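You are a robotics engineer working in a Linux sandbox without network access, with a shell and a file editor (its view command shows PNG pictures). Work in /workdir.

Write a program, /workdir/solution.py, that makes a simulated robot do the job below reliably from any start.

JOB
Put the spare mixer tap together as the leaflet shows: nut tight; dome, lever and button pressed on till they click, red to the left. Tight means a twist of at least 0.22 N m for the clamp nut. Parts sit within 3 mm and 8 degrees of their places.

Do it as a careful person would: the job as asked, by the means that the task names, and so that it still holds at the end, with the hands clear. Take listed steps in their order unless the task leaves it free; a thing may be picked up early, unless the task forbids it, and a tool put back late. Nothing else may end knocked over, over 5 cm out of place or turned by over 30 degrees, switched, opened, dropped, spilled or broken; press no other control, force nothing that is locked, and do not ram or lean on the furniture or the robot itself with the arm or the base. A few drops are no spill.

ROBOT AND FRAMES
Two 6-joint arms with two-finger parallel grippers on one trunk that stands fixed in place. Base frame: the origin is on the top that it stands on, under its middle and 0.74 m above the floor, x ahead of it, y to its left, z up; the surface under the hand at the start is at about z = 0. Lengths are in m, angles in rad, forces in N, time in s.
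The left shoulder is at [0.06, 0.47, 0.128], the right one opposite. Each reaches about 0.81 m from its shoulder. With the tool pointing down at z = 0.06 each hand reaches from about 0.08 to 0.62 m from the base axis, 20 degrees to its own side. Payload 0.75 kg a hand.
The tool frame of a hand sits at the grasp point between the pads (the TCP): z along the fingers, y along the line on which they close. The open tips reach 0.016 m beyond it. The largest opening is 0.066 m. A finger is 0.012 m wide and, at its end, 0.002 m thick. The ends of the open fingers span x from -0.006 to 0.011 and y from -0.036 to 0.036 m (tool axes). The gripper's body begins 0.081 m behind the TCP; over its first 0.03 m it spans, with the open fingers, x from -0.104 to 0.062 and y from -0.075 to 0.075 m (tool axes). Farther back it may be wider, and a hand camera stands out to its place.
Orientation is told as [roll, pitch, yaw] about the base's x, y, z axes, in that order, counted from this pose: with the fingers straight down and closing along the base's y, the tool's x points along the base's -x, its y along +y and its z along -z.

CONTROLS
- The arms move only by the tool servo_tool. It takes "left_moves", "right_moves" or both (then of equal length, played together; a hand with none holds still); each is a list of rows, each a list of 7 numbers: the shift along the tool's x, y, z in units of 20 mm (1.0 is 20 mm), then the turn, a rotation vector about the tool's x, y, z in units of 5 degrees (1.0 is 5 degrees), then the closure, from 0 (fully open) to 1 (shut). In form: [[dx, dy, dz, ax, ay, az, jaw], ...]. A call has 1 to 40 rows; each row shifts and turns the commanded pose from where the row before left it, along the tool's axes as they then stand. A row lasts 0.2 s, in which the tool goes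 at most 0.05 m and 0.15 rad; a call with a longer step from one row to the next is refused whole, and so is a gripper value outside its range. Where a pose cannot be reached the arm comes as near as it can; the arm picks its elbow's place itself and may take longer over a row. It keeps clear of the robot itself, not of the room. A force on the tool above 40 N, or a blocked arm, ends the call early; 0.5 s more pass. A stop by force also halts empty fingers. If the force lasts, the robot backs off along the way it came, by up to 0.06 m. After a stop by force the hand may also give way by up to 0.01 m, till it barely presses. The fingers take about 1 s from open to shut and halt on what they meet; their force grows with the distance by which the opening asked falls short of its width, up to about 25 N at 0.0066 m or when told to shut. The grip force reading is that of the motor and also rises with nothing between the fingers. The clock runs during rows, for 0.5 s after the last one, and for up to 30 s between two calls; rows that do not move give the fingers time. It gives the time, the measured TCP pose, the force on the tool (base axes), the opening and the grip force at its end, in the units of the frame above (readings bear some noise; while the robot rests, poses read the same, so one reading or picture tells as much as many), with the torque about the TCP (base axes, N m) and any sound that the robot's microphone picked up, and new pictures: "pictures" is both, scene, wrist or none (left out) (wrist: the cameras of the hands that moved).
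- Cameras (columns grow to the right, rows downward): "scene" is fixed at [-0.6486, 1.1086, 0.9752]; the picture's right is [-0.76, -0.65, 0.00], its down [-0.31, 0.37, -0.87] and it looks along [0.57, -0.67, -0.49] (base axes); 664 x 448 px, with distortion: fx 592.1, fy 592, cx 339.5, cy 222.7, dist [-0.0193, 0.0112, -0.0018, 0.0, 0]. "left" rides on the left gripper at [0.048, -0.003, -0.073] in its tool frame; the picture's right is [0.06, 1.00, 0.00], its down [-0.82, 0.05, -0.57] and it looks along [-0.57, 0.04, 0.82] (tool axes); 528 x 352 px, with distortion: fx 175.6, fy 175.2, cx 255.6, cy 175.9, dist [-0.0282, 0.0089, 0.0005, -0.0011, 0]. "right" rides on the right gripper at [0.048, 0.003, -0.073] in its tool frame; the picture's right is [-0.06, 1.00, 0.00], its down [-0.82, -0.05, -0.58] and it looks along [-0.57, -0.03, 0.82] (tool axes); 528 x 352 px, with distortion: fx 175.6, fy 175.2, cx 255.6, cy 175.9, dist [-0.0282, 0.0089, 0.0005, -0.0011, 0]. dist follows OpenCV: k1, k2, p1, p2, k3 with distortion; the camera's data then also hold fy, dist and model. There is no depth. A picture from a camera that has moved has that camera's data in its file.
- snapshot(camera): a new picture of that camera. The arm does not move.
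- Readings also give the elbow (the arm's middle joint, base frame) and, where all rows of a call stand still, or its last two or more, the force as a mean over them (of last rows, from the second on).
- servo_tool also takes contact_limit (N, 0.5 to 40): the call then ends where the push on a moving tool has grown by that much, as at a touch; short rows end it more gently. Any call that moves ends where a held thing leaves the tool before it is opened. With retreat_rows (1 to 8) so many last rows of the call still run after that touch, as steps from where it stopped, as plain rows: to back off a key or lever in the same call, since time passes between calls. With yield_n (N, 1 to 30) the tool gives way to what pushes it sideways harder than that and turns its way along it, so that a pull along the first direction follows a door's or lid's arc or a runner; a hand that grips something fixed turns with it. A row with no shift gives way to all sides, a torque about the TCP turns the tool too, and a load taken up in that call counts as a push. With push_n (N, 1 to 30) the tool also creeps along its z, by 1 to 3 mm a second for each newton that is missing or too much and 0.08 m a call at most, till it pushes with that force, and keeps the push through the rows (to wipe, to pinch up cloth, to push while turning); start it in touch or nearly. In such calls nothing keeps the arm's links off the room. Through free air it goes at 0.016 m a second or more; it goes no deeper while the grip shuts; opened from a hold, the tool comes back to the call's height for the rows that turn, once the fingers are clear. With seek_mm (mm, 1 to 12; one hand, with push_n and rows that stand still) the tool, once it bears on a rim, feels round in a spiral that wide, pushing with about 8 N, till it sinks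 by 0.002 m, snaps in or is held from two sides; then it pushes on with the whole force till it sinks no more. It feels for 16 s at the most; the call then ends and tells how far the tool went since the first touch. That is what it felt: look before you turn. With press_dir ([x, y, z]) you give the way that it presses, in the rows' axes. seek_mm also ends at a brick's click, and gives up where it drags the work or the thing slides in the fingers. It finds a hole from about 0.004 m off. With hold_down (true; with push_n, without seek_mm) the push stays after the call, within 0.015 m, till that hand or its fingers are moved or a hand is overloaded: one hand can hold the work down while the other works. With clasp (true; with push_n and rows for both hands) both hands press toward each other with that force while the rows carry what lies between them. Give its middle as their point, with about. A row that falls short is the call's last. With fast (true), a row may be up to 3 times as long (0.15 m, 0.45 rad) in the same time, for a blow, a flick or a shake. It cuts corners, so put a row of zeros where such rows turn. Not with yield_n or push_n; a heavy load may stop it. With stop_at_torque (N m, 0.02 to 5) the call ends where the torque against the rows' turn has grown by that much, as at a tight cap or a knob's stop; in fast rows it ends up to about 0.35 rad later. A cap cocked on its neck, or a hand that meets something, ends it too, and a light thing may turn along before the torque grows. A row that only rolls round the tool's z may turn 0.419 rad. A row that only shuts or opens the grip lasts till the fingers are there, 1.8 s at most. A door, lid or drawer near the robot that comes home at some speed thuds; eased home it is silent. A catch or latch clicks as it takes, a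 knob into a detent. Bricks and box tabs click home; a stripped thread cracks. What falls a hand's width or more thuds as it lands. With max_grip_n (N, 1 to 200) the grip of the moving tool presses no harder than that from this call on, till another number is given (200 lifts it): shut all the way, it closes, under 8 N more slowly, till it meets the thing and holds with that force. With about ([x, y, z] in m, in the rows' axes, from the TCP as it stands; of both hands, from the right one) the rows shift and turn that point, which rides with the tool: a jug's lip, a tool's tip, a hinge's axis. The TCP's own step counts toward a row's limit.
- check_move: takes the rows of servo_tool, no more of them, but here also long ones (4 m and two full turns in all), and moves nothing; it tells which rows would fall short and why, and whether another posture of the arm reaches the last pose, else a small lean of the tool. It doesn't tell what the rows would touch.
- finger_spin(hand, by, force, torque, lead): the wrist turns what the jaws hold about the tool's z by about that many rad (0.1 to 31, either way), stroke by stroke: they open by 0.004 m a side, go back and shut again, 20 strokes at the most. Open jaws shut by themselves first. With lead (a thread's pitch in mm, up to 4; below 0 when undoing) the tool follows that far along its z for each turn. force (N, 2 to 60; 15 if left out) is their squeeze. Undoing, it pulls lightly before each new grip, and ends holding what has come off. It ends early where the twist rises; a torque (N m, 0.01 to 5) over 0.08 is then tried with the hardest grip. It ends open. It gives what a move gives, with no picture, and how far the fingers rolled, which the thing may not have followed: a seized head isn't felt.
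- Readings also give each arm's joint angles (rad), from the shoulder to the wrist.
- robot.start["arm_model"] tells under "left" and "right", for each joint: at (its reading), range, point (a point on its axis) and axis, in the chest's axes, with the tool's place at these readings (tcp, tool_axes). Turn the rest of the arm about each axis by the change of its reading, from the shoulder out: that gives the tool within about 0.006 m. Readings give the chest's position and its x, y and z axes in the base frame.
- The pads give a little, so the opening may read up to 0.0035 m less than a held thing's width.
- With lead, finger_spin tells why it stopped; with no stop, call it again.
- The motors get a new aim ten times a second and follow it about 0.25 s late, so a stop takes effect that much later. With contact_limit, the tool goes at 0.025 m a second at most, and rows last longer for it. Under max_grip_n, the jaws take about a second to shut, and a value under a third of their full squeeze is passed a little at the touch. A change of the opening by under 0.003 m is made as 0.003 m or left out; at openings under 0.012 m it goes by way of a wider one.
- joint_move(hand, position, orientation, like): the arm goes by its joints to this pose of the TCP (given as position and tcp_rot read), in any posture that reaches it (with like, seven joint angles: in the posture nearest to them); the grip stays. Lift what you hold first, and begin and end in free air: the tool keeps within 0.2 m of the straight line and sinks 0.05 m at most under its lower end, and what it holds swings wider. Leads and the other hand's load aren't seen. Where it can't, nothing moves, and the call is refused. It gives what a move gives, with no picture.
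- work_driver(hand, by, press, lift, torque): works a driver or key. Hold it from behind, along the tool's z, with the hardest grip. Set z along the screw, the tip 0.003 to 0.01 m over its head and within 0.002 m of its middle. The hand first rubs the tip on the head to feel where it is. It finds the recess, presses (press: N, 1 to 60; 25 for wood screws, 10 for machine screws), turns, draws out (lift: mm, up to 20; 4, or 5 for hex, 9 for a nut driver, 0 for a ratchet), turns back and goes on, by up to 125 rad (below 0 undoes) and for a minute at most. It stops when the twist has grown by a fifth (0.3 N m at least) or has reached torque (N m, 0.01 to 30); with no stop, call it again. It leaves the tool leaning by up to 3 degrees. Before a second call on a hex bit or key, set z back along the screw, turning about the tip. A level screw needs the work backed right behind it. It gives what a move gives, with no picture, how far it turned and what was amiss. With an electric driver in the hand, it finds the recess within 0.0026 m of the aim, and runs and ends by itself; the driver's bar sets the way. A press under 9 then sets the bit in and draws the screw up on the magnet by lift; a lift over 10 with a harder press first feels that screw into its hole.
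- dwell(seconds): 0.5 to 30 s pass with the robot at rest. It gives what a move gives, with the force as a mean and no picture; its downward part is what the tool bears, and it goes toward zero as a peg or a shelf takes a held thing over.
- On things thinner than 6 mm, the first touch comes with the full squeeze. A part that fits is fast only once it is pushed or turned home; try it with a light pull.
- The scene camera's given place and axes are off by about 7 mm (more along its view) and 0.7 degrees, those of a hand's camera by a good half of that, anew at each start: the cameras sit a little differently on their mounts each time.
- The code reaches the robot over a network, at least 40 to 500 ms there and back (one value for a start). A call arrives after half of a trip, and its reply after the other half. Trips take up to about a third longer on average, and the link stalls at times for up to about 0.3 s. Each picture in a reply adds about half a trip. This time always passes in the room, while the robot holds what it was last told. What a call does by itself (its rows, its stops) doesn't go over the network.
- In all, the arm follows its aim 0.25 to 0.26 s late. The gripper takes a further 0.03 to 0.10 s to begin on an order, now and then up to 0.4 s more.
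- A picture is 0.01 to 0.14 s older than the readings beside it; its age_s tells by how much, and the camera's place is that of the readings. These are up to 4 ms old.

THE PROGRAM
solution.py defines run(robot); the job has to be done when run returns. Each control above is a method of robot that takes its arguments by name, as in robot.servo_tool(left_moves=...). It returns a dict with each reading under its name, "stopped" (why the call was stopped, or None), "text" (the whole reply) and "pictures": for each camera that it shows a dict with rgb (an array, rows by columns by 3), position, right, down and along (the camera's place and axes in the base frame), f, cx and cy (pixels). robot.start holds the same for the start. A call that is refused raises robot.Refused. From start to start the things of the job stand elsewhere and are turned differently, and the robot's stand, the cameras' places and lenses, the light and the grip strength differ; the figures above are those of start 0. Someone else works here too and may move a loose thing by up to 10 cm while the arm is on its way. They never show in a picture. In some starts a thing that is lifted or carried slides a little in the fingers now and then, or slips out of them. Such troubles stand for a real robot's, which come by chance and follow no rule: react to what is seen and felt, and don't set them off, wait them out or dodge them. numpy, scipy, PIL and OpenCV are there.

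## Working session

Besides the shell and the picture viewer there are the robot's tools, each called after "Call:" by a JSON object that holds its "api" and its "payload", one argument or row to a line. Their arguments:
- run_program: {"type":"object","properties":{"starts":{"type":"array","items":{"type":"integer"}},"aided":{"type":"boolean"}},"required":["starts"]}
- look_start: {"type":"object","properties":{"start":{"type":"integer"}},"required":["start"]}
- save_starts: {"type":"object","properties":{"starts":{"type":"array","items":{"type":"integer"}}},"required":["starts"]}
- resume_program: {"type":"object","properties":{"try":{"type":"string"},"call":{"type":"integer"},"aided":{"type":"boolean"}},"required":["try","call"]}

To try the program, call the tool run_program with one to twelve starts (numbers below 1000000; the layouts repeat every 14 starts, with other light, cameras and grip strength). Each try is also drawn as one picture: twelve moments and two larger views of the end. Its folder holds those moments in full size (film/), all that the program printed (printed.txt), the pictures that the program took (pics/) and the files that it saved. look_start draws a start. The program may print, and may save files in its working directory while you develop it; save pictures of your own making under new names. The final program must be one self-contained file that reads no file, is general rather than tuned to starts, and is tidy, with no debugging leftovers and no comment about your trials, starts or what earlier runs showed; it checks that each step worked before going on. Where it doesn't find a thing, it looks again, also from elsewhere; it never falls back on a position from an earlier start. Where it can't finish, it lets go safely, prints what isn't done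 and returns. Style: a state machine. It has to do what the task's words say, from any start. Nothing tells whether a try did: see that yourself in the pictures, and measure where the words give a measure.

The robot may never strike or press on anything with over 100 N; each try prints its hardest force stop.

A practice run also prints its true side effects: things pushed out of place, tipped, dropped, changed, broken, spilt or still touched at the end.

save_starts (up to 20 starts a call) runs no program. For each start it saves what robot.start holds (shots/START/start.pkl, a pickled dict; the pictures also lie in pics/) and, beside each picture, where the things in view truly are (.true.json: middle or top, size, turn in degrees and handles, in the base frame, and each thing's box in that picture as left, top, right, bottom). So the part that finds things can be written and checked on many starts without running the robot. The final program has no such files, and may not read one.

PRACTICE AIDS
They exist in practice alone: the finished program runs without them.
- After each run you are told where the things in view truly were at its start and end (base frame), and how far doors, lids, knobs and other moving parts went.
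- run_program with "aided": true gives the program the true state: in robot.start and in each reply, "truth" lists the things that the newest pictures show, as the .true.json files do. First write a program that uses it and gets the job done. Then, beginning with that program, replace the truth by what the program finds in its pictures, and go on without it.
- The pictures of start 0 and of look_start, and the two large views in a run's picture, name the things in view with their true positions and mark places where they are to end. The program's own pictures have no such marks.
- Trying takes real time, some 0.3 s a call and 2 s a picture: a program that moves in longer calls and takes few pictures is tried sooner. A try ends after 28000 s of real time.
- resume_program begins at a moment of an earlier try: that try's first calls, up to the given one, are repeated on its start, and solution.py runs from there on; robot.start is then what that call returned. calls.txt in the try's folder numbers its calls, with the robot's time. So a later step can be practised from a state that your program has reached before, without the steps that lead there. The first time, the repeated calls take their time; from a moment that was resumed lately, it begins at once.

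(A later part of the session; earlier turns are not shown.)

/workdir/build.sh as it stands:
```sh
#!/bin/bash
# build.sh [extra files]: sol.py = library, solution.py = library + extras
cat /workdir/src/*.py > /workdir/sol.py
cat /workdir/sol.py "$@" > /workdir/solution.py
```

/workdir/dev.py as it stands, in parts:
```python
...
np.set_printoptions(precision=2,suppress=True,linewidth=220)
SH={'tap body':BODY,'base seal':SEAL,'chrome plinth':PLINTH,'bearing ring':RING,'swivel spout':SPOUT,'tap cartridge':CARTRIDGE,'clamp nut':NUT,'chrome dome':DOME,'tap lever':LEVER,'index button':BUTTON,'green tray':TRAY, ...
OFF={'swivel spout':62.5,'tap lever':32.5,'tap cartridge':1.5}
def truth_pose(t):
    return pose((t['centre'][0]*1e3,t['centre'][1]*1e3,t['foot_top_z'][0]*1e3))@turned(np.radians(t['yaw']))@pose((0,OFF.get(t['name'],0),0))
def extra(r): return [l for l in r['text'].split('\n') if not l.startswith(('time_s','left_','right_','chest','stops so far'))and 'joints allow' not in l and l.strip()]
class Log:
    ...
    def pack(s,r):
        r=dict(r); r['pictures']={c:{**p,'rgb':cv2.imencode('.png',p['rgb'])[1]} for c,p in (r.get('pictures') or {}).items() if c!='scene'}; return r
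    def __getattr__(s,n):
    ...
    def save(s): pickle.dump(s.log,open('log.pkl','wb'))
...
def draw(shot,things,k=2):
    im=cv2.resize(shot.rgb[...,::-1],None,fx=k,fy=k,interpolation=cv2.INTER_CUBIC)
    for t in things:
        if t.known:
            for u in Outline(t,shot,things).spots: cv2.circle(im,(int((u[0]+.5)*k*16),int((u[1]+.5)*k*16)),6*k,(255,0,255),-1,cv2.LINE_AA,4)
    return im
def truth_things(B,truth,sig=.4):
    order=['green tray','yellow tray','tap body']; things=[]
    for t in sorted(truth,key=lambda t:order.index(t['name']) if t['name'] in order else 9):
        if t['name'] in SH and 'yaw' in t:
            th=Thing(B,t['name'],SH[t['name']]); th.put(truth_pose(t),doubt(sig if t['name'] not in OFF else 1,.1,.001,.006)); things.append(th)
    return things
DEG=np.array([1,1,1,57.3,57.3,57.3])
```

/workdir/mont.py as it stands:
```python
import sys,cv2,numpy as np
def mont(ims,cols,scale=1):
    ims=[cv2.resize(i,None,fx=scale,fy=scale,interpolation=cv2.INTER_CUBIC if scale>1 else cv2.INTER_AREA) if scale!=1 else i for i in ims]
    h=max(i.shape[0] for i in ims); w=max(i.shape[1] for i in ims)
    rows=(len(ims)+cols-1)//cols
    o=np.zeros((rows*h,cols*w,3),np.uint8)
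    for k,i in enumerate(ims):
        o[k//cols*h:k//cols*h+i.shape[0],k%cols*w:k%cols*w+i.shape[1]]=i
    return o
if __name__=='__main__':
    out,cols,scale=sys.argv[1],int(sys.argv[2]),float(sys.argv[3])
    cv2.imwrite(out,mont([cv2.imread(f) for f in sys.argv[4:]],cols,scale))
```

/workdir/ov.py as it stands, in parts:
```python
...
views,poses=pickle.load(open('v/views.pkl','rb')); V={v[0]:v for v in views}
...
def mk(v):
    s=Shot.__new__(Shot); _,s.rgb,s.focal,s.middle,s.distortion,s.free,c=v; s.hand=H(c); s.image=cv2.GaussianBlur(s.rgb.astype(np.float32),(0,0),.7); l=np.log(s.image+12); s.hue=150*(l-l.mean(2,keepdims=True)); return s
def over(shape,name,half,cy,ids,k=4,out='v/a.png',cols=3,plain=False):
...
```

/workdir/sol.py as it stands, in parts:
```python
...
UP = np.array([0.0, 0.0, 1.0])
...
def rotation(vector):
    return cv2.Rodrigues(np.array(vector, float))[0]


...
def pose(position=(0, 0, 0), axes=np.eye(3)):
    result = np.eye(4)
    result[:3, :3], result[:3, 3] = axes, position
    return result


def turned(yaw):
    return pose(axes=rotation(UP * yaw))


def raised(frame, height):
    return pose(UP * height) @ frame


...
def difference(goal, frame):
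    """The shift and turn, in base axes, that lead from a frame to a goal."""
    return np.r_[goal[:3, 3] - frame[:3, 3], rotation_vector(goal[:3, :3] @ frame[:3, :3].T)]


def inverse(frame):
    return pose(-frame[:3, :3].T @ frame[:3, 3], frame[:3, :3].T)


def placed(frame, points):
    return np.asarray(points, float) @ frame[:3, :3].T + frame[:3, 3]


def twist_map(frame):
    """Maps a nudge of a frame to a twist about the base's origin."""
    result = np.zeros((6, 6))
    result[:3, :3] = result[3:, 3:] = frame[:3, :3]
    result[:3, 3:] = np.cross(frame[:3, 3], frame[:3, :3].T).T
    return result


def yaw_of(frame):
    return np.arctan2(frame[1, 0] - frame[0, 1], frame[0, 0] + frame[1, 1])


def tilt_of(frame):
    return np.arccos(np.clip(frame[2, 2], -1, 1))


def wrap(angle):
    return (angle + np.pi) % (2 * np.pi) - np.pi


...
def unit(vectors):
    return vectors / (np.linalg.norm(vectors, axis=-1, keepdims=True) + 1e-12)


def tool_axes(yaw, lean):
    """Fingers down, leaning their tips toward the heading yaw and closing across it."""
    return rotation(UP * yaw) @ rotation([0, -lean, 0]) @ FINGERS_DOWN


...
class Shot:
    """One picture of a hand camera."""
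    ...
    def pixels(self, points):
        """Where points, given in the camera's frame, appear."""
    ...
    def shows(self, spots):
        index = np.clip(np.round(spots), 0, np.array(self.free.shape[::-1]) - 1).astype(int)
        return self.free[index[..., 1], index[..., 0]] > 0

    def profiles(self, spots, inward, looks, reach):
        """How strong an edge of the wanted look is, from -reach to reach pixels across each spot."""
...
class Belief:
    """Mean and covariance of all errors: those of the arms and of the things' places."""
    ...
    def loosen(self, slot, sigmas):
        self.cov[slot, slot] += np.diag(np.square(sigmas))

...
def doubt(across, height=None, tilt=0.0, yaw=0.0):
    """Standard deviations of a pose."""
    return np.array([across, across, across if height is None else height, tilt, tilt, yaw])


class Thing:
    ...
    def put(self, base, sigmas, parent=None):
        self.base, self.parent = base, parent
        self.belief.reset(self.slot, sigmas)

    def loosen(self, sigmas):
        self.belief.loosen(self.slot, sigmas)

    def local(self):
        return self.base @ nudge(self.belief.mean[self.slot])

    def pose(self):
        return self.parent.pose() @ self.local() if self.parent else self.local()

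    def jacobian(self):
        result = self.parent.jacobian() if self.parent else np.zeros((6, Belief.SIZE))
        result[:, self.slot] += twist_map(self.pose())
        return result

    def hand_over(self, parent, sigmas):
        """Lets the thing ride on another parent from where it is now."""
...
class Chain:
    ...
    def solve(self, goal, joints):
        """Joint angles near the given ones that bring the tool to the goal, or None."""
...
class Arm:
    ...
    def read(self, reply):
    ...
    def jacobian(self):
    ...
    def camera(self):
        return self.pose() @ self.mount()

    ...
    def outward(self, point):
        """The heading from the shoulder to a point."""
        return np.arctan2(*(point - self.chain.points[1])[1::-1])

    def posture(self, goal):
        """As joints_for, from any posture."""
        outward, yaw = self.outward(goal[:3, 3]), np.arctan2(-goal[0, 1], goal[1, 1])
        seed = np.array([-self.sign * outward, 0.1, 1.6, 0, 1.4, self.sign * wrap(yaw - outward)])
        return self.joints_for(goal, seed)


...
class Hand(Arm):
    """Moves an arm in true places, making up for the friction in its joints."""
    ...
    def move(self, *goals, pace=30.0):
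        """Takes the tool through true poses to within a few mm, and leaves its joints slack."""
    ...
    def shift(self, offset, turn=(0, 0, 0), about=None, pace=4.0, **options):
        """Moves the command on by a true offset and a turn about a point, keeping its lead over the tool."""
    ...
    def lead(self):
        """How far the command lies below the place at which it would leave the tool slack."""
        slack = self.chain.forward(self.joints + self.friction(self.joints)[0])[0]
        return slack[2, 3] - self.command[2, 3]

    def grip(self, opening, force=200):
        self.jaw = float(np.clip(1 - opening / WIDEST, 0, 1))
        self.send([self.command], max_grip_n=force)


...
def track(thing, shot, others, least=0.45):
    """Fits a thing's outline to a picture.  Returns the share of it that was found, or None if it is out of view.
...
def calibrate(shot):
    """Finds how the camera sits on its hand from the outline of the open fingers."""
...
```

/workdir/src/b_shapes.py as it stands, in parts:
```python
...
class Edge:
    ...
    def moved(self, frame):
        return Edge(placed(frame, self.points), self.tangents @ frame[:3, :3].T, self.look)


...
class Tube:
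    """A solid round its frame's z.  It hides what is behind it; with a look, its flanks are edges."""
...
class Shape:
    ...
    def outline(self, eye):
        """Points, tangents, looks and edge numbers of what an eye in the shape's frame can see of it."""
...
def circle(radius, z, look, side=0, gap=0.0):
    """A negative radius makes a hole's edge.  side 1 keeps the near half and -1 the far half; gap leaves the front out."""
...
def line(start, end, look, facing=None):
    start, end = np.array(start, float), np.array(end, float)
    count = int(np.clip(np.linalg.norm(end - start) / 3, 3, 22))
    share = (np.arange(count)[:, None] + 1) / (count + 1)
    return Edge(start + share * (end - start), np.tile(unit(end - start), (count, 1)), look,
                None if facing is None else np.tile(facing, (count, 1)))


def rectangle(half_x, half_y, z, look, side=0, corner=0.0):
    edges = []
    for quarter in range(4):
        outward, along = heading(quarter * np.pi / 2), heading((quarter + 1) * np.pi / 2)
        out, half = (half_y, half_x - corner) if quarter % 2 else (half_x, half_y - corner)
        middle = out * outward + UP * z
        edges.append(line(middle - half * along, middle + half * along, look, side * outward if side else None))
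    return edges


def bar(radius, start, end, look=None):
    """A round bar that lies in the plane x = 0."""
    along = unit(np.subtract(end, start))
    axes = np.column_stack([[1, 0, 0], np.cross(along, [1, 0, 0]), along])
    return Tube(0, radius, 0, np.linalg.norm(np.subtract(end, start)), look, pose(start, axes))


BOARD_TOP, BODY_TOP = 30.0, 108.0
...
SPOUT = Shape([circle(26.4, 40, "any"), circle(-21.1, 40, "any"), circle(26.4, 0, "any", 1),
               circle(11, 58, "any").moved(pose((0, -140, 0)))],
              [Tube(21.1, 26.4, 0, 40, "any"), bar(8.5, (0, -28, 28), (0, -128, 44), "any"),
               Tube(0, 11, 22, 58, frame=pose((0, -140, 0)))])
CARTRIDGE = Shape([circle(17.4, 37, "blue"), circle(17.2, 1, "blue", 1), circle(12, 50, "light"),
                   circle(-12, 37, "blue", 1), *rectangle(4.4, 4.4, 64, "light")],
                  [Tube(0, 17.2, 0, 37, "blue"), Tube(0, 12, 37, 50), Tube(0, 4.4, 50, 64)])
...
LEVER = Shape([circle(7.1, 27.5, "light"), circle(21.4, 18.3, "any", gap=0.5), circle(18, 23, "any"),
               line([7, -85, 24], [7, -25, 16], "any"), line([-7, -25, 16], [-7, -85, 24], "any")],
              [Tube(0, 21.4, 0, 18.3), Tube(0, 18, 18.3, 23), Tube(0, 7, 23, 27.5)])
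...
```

View /workdir/v/a.png

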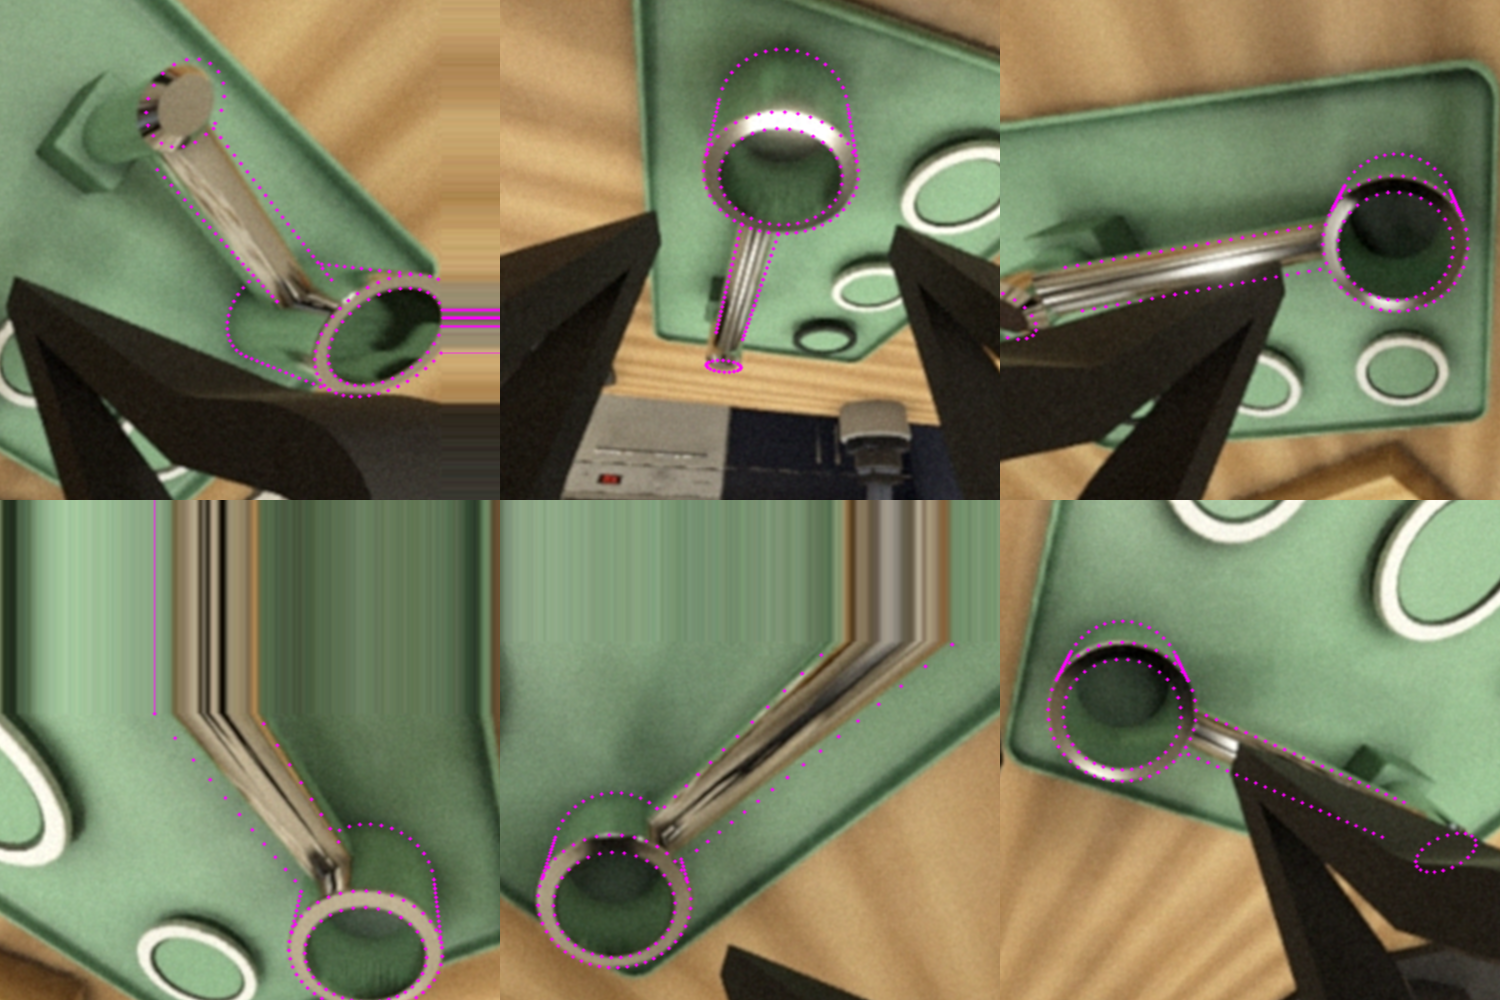

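View /workdir/v/b.png

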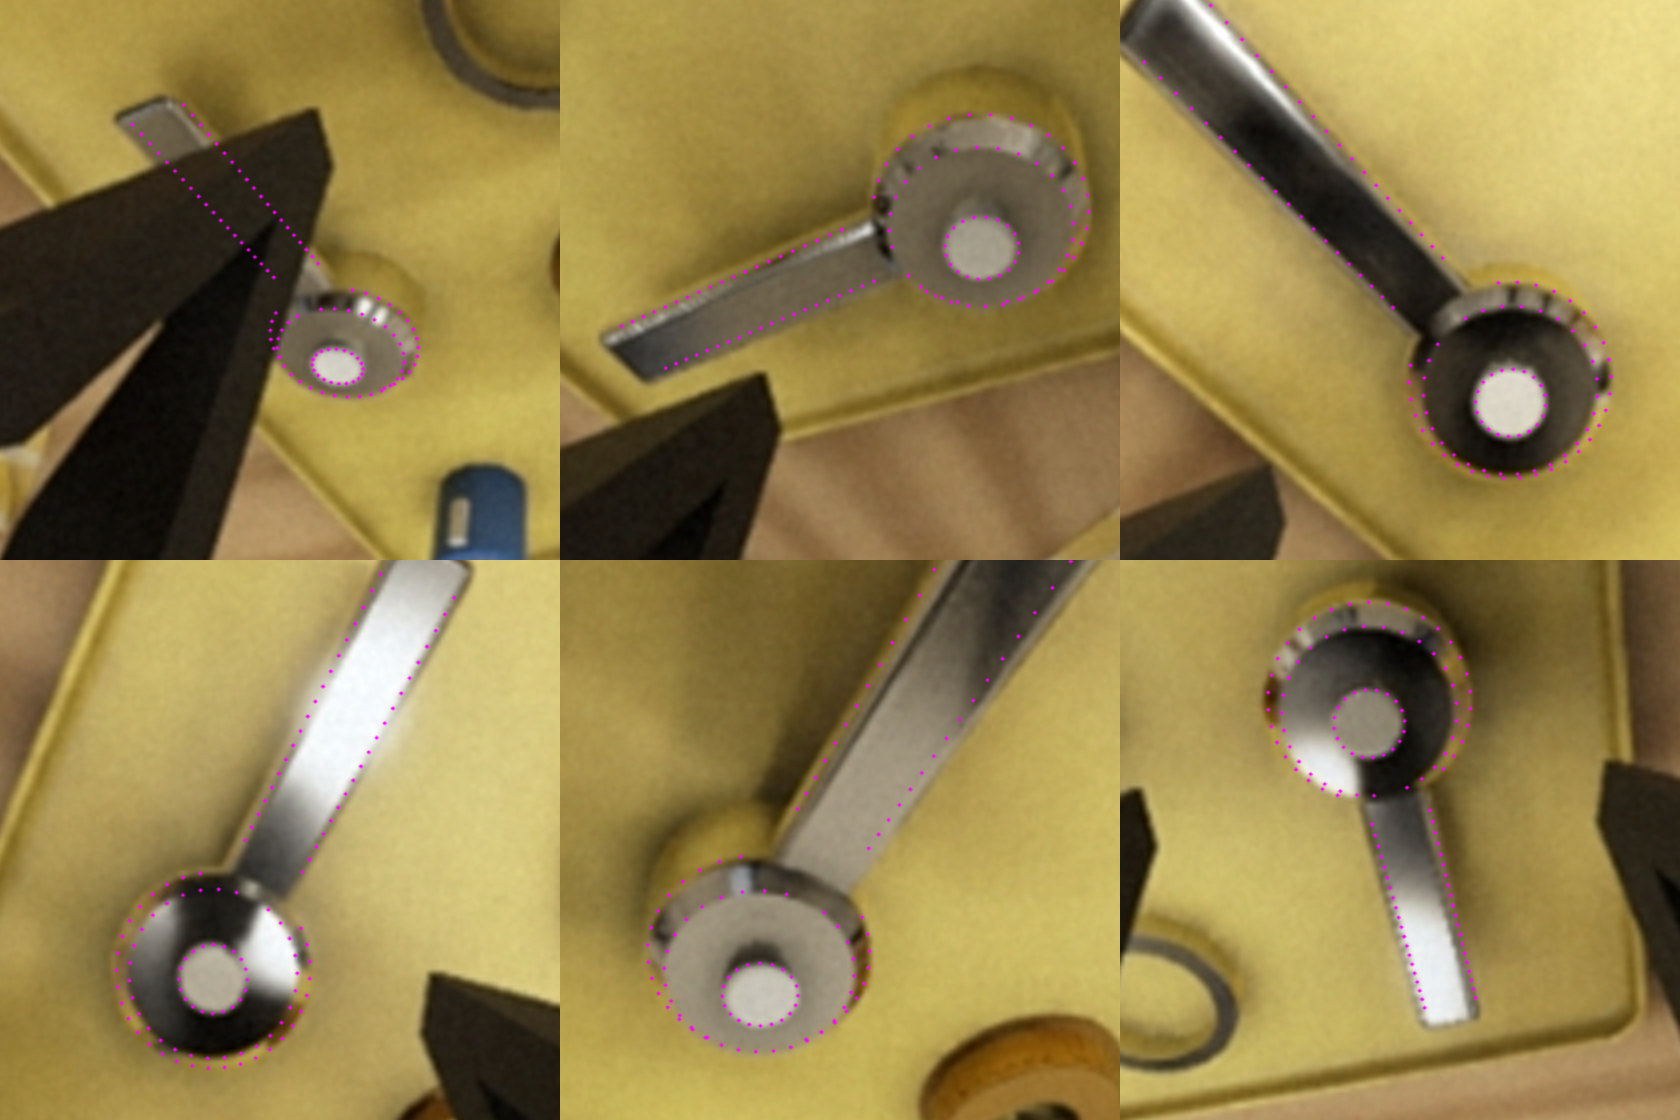

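```bash
cd /workdir && cat > fitp.py <<'E'
from ov import *
from scipy.optimize import minimize
np.set_printoptions(precision=2,suppress=True)
def fit(name,make,x0,sig,ids,label):
    S=[mk(V[i]) for i in ids]
    def score(x,w):
        shape=make(x[1:]); tot=0
        for s in S:
            T=inverse(s.hand.c)@poses[name]@turned(np.radians(x[0])); p,t,l,n=shape.outline(inverse(T)[:3,3]); u=s.pixels(placed(T,p)); m=s.shows(u)
            if m.sum()<3: continue
            p,t,l,u=p[m],t[m],l[m],u[m]; inw=unit(s.pixels(placed(T,p+.01*t))-u)[:,::-1]*[1,-1]
            pr=s.profiles(u,inw,l,3); k=np.exp(-.5*((np.arange(pr.shape[1])-(pr.shape[1]-1)/2)*.5/w)**2); tot+=((pr/(pr+15))@k/k.sum()-.15).sum()
        return -tot
    rng=np.random.default_rng(0); m=np.array(x0,float); C=np.diag(np.array(sig,float)**2)
    for it in range(22):
        w=1.5 if it<8 else .6; X=rng.multivariate_normal(m,C,60); f=np.array([score(x,w) for x in X]); e=X[np.argsort(f)[:12]]; C=.55*C+.45*(e-m).T@(e-m)/12; m=e.mean(0)
    print(label,m,np.sqrt(np.diag(C)),score(m,.6),score(np.array(x0,float),.6)); return m
sp=[4,6,8,10,20,22,26,32,34,36,38,40,42]
def spout(x): return Shape([circle(x[3],x[4],"hue").moved(pose((0,x[5],0)))],[Tube(21.1,26.4,0,40),bar(x[0],(0,-32,x[1]),(0,-126,x[2]),"hue")])
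m=fit('swivel spout',spout,[0,8,28,44,11,57,-140],[1,1,3,3,1,2,2],sp,'spout yaw,r,z0,z1,ro,zo,yo')
poses['swivel spout']=poses['swivel spout']@turned(np.radians(m[0])); over(spout(m[1:]),'swivel spout',125,-60,[8,32,34,38,40,42],2)
def lever(x):
    w,z0,z1,z2,y=x; P=[(-25,z0),(-55,z1),(y,z2)]
    return Shape([line([w,*b],[w,*a],"hue") for a,b in zip(P,P[1:])]+[line([-w,*a],[-w,*b],"hue") for a,b in zip(P,P[1:])]+[line([-w,y,z2],[w,y,z2],"hue")],[Tube(0,21.4,0,18.3),Tube(0,18,18,23)])
m=fit('tap lever',lever,[0,8,18,22,25,-86],[1,1,2,2,2,2],[83,85,87,89,91,93,101,103,125,133,139,141,143,145,147,149],'lever yaw,w,z0,z1,z2,y')
poses['tap lever']=poses['tap lever']@turned(np.radians(m[0])); over(lever(m[1:]),'tap lever',70,-30,[85,139,141,143,145,149],4,'v/b.png')
def key(x):
    w,y,a,b=x; Q=[(-w,y,a),(w,y,a),(w,y,b),(-w,y,b)]
    return Shape([line(Q[i],Q[(i+1)%4],"light",(0,-1,0)) for i in range(4)],[Tube(0,17.2,0,37)])
m=fit('tap cartridge',key,[0,3,-20,20,34],[2,.5,.6,2,2],[85,87,99,101,113,115,125,127,129,131,133,135,139,141,143,145,147,149],'key yaw,w,y,a,b')
poses['tap cartridge']=poses['tap cartridge']@turned(np.radians(m[0])); k=key(m[1:]); over(Shape(CARTRIDGE.edges+k.edges,CARTRIDGE.tubes),'tap cartridge',45,0,[101,115,125,131,133,135,139,143],4,'v/c.png',4)
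E
time python3 fitp.py; python3 -c "
from mont import *
a=[cv2.imread('v/%s.png'%c) for c in 'abc']; a=[cv2.resize(i,(1200,i.shape[0]*1200//i.shape[1]),interpolation=cv2.INTER_AREA) for i in a]; cv2.imwrite('v/a.png',np.vstack(a))"
```

```text
spout yaw,r,z0,z1,ro,zo,yo [  -0.18    7.12   22.63   45.92   11.08   54.06 -139.25] [0.03 0.04 0.16 0.19 0.09 0.16 0.15] -79.61833442899601 -30.87777873347663
lever yaw,w,z0,z1,z2,y [ -0.22   7.66  18.53  22.48  26.86 -85.88] [0.02 0.03 0.14 0.11 0.11 0.08] -147.82485164216672 -135.1403581875877
key yaw,w,y,a,b [ -0.44   2.91 -18.96  16.05  37.09] [0.2  0.07 0.11 0.13 0.13] -100.18721212546647 -48.35639673399507
real	0m28.481s
user	0m28.270s
sys	0m0.219s
```

View /workdir/v/a.png

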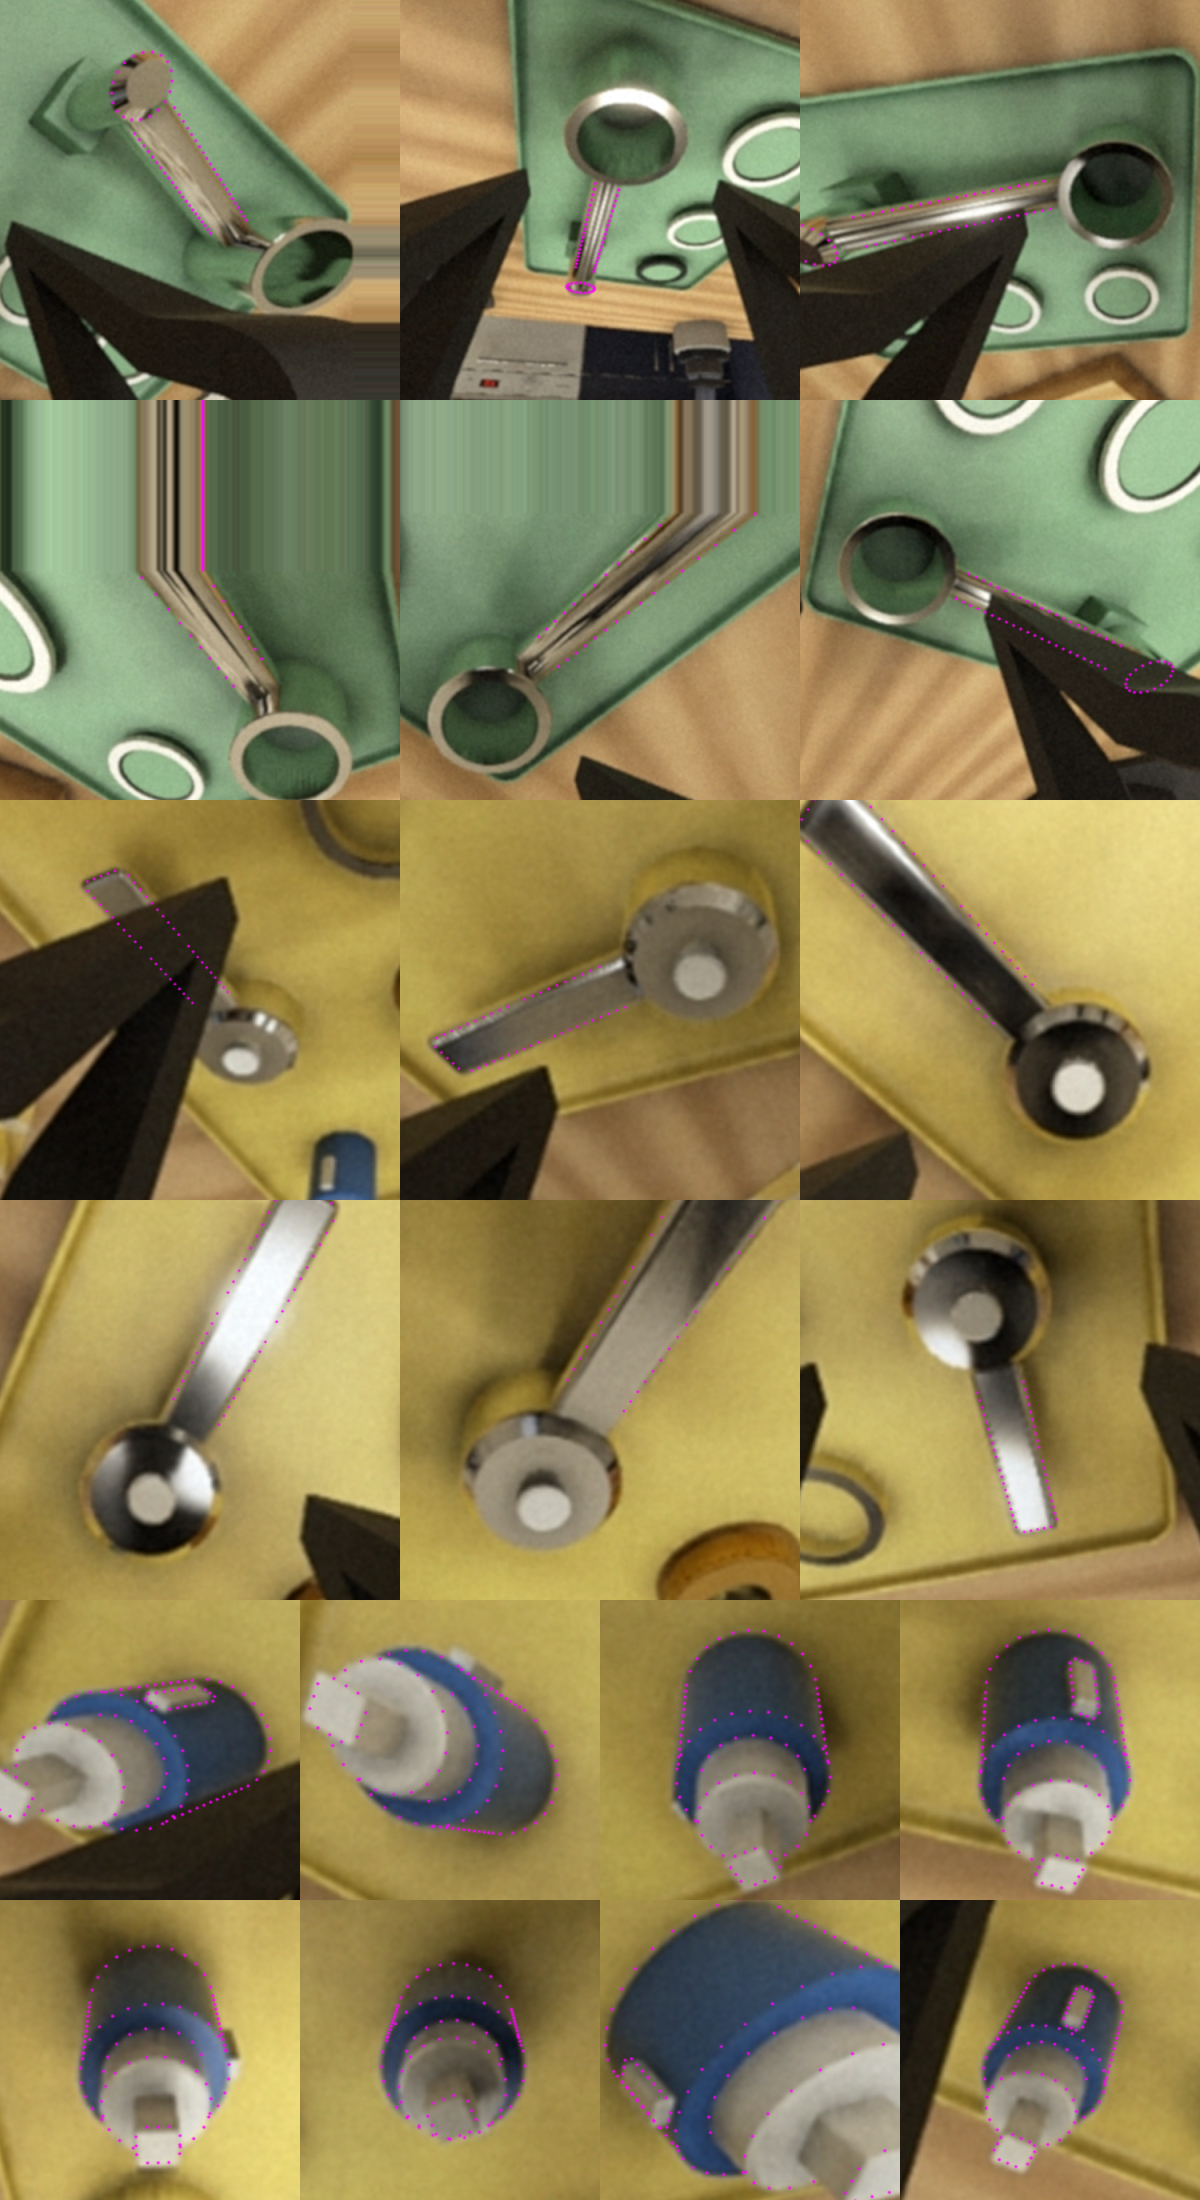

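```bash
cd /workdir && python3 - <<'E'
s=open('src/b_shapes.py').read()
s=s.replace('circle(11, 58, "any").moved(pose((0, -140, 0)))','circle(11.1, 54, "any").moved(pose((0, -139.5, 0)))')
s=s.replace('bar(8.5, (0, -28, 28), (0, -128, 44), "any")','bar(7.4, (0, -32, 22.4), (0, -126, 45.7), "any")')
s=s.replace('Tube(0, 11, 22, 58, frame=pose((0, -140, 0)))','Tube(0, 11, 22, 54, frame=pose((0, -139.5, 0)))')
s=s.replace('''line([7, -85, 24], [7, -25, 16], "any"), line([-7, -25, 16], [-7, -85, 24], "any")]''','''*polyline([(-7.7, -25, 18.5), (-7.7, -86, 26.8), (7.7, -86, 26.8), (7.7, -25, 18.5)], "any")]''')
s=s.replace('''*rectangle(4.4, 4.4, 64, "light")],''','''*rectangle(4.4, 4.4, 64, "light"),
                   *polyline([(-2.8, -19.5, 36), (-2.8, -19.5, 17), (2.8, -19.5, 17), (2.8, -19.5, 36)], "light", (0, -1, 0))],''')
s=s.replace('''def rectangle(''','''def polyline(corners, look, facing=None):
    return [line(start, end, look, facing) for start, end in zip(corners, corners[1:])]


def rectangle(''')
open('src/b_shapes.py','w').write(s)
E
cat > x3.py <<'E'
# ---- experiments
@dataclass
class Spec:
    name:str; side:str; seat:float; grip_z:float; depth:float; width:float; force:float; height:float
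SPECS=[Spec('base seal','left',30,2,4.5,55,4,4),Spec('chrome plinth','right',34,6,3,55,12,10),Spec('bearing ring','left',44,2.5,4.5,52.6,10,5),
 Spec('swivel spout','left',49,22,16,53,200,40),Spec('bearing ring','left',89,2.5,4.5,52.6,10,5),Spec('tap cartridge','right',70,44,5,24,200,64),
 Spec('clamp nut','right',94,10,4,48,200,16),Spec('chrome dome','right',100,8,5,56,200,22),Spec('tap lever','right',122,10,7,43,200,28),Spec('index button','left',145,6,3,24,200,11)]
PARK={'left':pose((230,300,230),tool_axes(-.6,0)),'right':pose((230,-300,230),tool_axes(.6,0))}
class X:
    def __init__(s,robot):
        s.r=robot; s.B=Belief(); s.H={k:Hand(robot,k,s.B) for k in ('left','right')}; s.things=truth_things(s.B,robot.start['truth'],.5); s.body=s.get('tap body'); s.n=0
        for k,h in s.H.items():
            shot=Shot(h,robot.start['pictures'][k]); calibrate(shot); s.look(h,shot=shot)
        s.done=[]
    def get(s,name): return [t for t in s.things if t.name==name and t not in getattr(s,'done',[])][0]
    def p(s,*a): print(len(s.r.log)-1,f"t={s.r.last['time_s']:.0f}",*a)
    def look(s,h,*first,shot=None):
        shot=shot or h.shot(); out={}; c=h.camera()
        for t in s.things:
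            d=np.linalg.norm(t.pose()[:3,3]-c[:3,3])
            if t in first or d<(450 if t.name.split()[-1] in('tray','body') else 200):
                q=track(t,shot,s.things)
                if q is not None: out[t.name.split()[-1]]=round(float(q),2)
        s.p('look',h.side[0],out,'cam moved',difference(h.camera(),c)*DEG)
        cv2.imwrite(f'o_{len(s.r.log)-1:03d}.jpg',draw(shot,s.things))
    def truth(s,t):
        c=[u for u in s.r.last.get('truth',[]) if u['name']==t.name]
        if c:
            u=min(c,key=lambda u:np.linalg.norm(np.array(u['centre'])*1e3-t.pose()[:3,3])); s.p('   truth',t.name,u['centre'],u['foot_top_z'],u.get('yaw'),u.get('tilt'),'est',t.pose()[:3,3],np.degrees([yaw_of(t.pose()),tilt_of(t.pose())]))
    def lean(s,h,z):
        c=s.body.pose()[:3,3]
        for lean in np.radians([5,10,15,20,25,30]):
            q=h.posture(pose((c[0],c[1],z),tool_axes(h.outward(c),lean)))
            if q is not None and q[2]>.65: return lean
        return lean
    def grasp(s,t,sp,axes): return pose(t.pose()[:3,3]+UP*sp.grip_z-axes@[3,0,16.5-sp.depth],axes)
    def settle(s,h,goal,tol=.6,n=4):
        for i in range(n):
            e=difference(goal(),h.pose()); s.p('  settle',e*DEG,'lead %.1f'%h.lead())
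            if np.abs(e[:3]).max()<tol: break
            h.shift(e[:3]*[.8,.8,1],e[3:]*(np.linalg.norm(e[3:])>.01))
    def pick(s,sp,yaw=None,lean=None):
        h=s.H[sp.side]; t=s.get(sp.name)
        lean=s.lean(h,max(BODY_TOP,sp.seat+15)+sp.grip_z+30) if lean is None else lean; yaw=h.outward(t.pose()[:3,3]) if yaw is None else yaw; axes=tool_axes(yaw,lean); s.p('pick',sp.name,np.degrees([yaw,lean]))
        g=lambda:s.grasp(t,sp,axes); over=sp.height-sp.grip_z+sp.depth
        h.jaw=0.; h.move(raised(g(),over+100)); s.look(h,t); h.move(raised(g(),over+40)); s.look(h,t); s.p('err',difference(raised(g(),over+40),h.pose())*DEG)
        h.move(raised(g(),over+8),pace=10); s.look(h,t); s.p('err',difference(raised(g(),over+8),h.pose())*DEG)
        h.shift(difference(g(),h.pose())[:3],pace=6); s.settle(h,g); s.look(h,t); s.settle(h,g,.8)
        h.grip(0,sp.force); s.p('grip',h.opening,s.r.last[h.side+'_gripper_force'])
        t.hand_over(h,doubt(1.2,.6,.02,.03)); s.look(h,t); s.p('in hand',t.local()[:3,3])
        h.move(raised(h.pose(),40),pace=10); t.loosen(doubt(.3,.3,.03,.01)); s.look(h,t); s.p('in hand',t.local()[:3,3],'tilt',np.degrees(tilt_of(t.pose())),h.opening); s.truth(t)
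        return h,t
    def goal(s,h,t,z,yaw):
        b=s.body.pose(); return pose(placed(b,UP*z),rotation(UP*yaw))@inverse(t.local())
    def carry(s,h,t,z,yaw=None):
        if yaw is None: yaw=yaw_of(t.pose())+wrap(h.outward(s.body.pose()[:3,3])-np.arctan2(-h.pose()[0,1],h.pose()[1,1]))
        g=s.goal(h,t,z+28,yaw); up=h.pose(); up[2,3]=g[2,3]
        h.move(up,g); s.look(h,t,s.body); s.error(t); s.truth(t)
        h.move(s.goal(h,t,z+12,yaw),pace=8); s.look(h,t,s.body); s.error(t)
        return yaw
    def error(s,t):
        e=inverse(s.body.pose())@t.pose(); J=(t.jacobian()-s.body.jacobian()); J=np.linalg.solve(twist_map(t.pose()),J); sd=np.sqrt(np.diag(J@s.B.cov@J.T))*DEG
        s.p('  on body',e[:3,3],'tilt',np.degrees(e[:2,2]),'yaw %.1f'%np.degrees(yaw_of(e)),'sd',sd,'lead %.1f'%t.parent.lead() if isinstance(t.parent,Hand) else '', s.r.last[t.parent.side+'_force'] if isinstance(t.parent,Hand) else '')
    def step(s,h,t,z,yaw,gain=.8,pace=3,turn=True,**k):
        e=difference(s.goal(h,t,z,yaw)@t.local(),t.pose())
        ok=h.shift(e[:3]*[gain,gain,1],e[3:]*(turn and np.linalg.norm(e[3:])>.01),about=t.pose()[:3,3],pace=pace,**k); s.error(t); return ok
    def release(s,h,t,sp,out=150):
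        t.hand_over(s.body,doubt(.5,1,.01,.02)); h.grip(min(66,sp.width+14)); b=s.body.pose()
        t.put(pose(UP*sp.seat)@turned(yaw_of(t.local())),doubt(.5,3,.02,.02),s.body); s.done.append(t)
        g=h.pose(); g[2,3]=out; h.move(g,pace=10); s.look(h,t); s.truth(t); s.truth(s.body)
def run(robot):
    robot=Log(robot)
    try: run2(robot)
    finally: robot.save()
E
cat > y.py <<'E'
def run2(robot):
    s=X(robot); s.H['right'].move(PARK['right'])
    for sp in SPECS[:3]:
        h,t=s.pick(sp); yaw=s.carry(h,t,BODY_TOP)
        for z in (114,112,111): s.step(h,t,z,yaw); s.look(h,t); s.error(t)
        for z in (106,100): s.step(h,t,z,yaw)
        s.look(h,t); s.error(t)
        for z in (85,70,55):
            if z>sp.seat+10: s.step(h,t,z,yaw,.3,turn=False)
        s.step(h,t,sp.seat+5,yaw,.3,turn=False); s.look(h,t); s.error(t); s.truth(t)
        s.release(h,t,sp); h.move(raised(h.pose(),30),PARK[h.side])
E
./build.sh dev.py x3.py y.py && python3 -c "import solution"
```

```text
(no output)
```

Call:
{"api": "run_program", "payload": {
  "starts": [0],
  "aided": true
}}

```text
start 0: the program ran to its end; ended at 191 s after 123 calls; force stops 4, the hardest at 47 N; side effects: none; picture: runs/013_start0/film.png
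truly, at the start (base frame, m): tap body middle [0.352, -0.004, 0.054], turned -153.0 degrees; base seal middle [0.241, 0.176, 0.014], turned -89.0 degrees; chrome plinth middle [0.249, -0.229, 0.009], turned -91.0 degrees; bearing ring middle [0.329, 0.177, 0.015], turned -89.0 degrees; swivel spout middle [0.36, 0.266, 0.033], turned -89.0 degrees; bearing ring middle [0.417, 0.179, 0.015], turned -89.0 degrees; tap cartridge middle [0.422, -0.32, 0.036], turned -91.0 degrees; clamp nut middle [0.337, -0.23, 0.012], turned -91.0 degrees; chrome dome middle [0.425, -0.232, 0.015], turned -91.0 degrees; tap lever middle [0.288, -0.318, 0.018], turned -91.0 degrees; index button middle [0.2, 0.373, 0.006], turned -87.0 degrees; green tray middle [0.328, 0.221, 0.013], turned -89.0 degrees; yellow tray middle [0.336, -0.274, 0.006], turned -91.0 degrees; tap leaflet middle [0.607, 0.014, 0.133], turned -90.0 degrees
truly, at the end (base frame, m): tap body middle [0.357, -0.006, 0.054], turned -154.0 degrees; base seal middle [0.241, 0.176, 0.014], turned -87.0 degrees; chrome plinth middle [0.353, -0.007, 0.106], turned -87.0 degrees; bearing ring middle [0.327, 0.033, 0.035], turned 3.0 degrees; swivel spout middle [0.36, 0.266, 0.033], turned -89.0 degrees; tap cartridge middle [0.419, -0.319, 0.036], turned -91.0 degrees; clamp nut middle [0.334, -0.23, 0.012], turned -91.0 degrees; chrome dome middle [0.422, -0.231, 0.015], turned -91.0 degrees; tap lever middle [0.285, -0.318, 0.018], turned -91.0 degrees; yellow tray middle [0.333, -0.274, 0.006], turned -91.0 degrees; green tray middle [0.328, 0.221, 0.013], turned -89.0 degrees; yellow tea towel middle [0.288, -0.587, 0.028], its own corners [[0.285, -0.63, 0.001], [0.256, -0.708, 0.001], [0.338, -0.592, 0.001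], [0.334, -0.453, 0.001]], 19% lying open
-1.58  -1.32 106.  ] tilt [0.17 0.15] yaw 53.7 sd [0.48 0.63 0.58 0.32 0.34 1.85] lead 5.0 [11.7, -12.9, 4.8]
112 t=166   on body [ -1.04  -1.84 106.11] tilt [0.15 0.27] yaw 53.7 sd [0.48 0.64 0.58 0.32 0.34 1.85] lead 5.1 [-7.7, 18.2, -7.3]
113 t=168   on body [ -1.44  -0.7  106.38] tilt [ 0.31 -0.01] yaw 54.0 sd [0.49 0.64 0.59 0.32 0.34 1.85] lead 11.5 [4.6, -0.5, 4.0]
114 t=168 look l {'tray': 1.0, 'body': 0.17, 'seal': 0.17, 'plinth': 0.28, 'ring': 0.17} cam moved [ 0.02  0.06  0.05 -0.    0.    0.01]
114 t=168   on body [ -1.39  -0.56 106.33] tilt [ 0.31 -0.01] yaw 54.0 sd [0.46 0.62 0.56 0.32 0.34 1.85] lead 11.4 [5.0, -0.3, 4.8]
115 t=171   on body [ -1.77   1.12 102.36] tilt [ 0.45 -1.55] yaw 53.7 sd [0.52 0.65 0.6  0.33 0.34 1.85] lead 29.1 [8.4, -6.2, 20.8]
   >> 116 servo_tool ['stopped in row 11 (left hand): the force on the tool passed its limit at 46 N (the readings are from after the stop); the commanded pose is now the measured one']
116 t=173   on body [ -1.81   1.33 102.28] tilt [ 0.39 -3.06] yaw 53.2 sd [0.56 0.68 0.63 0.33 0.35 1.85] lead 7.1 [-4.6, 10.3, -1.5]
   >> 117 servo_tool ['stopped in row 16 (left hand): the force on the tool passed its limit at 46 N (the readings are from after the stop); the commanded pose is now the measured one']
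117 t=177   on body [ -1.61   2.   102.23] tilt [ 0.6  -6.42] yaw 52.5 sd [0.64 0.73 0.69 0.34 0.36 1.85] lead 7.0 [-4.4, 7.8, -1.5]
   >> 118 servo_tool ['stopped in row 17 (left hand): the force on the tool passed its limit at 47 N (the readings are from after the stop); the commanded pose is now the measured one']
118 t=181   on body [ -1.46   3.2  101.88] tilt [ 0.81 -9.48] yaw 52.0 sd [0.71 0.78 0.72 0.35 0.37 1.85] lead 6.9 [-1.4, 4.2, 6.1]
119 t=182 look l {'tray': 1.0, 'body': 0.27, 'seal': 0.28, 'plinth': 0.26, 'ring': 0.21} cam moved [ 0.08 -0.04  0.1   0.01 -0.01  0.05]
119 t=182   on body [ -1.63   3.21 102.17] tilt [ 0.84 -9.59] yaw 52.1 sd [0.59 0.64 0.61 0.33 0.34 1.85] lead 7.1 [-1.8, 4.5, -0.5]
119 t=182    truth bearing ring [0.327, 0.033, 0.035] [0.032, 0.037] 3.0 0 est [356.16  -6.24 102.35] [-101.27    9.76]
122 t=186 look l {'tray': 1.0, 'body': 0.2, 'seal': 0.28, 'plinth': 0.19, 'ring': 0.09} cam moved [ 0.03  0.01  0.19  0.03 -0.    0.02]
122 t=186    truth bearing ring [0.327, 0.033, 0.035] [0.032, 0.037] 3.0 0 est [353.21  -4.24  44.18] [-101.28    0.15]
122 t=186    truth tap body [0.357, -0.006, 0.054] [0.0, 0.108] -154.0 0 est [353.17  -4.35   0.18] [-153.36    0.15]
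```

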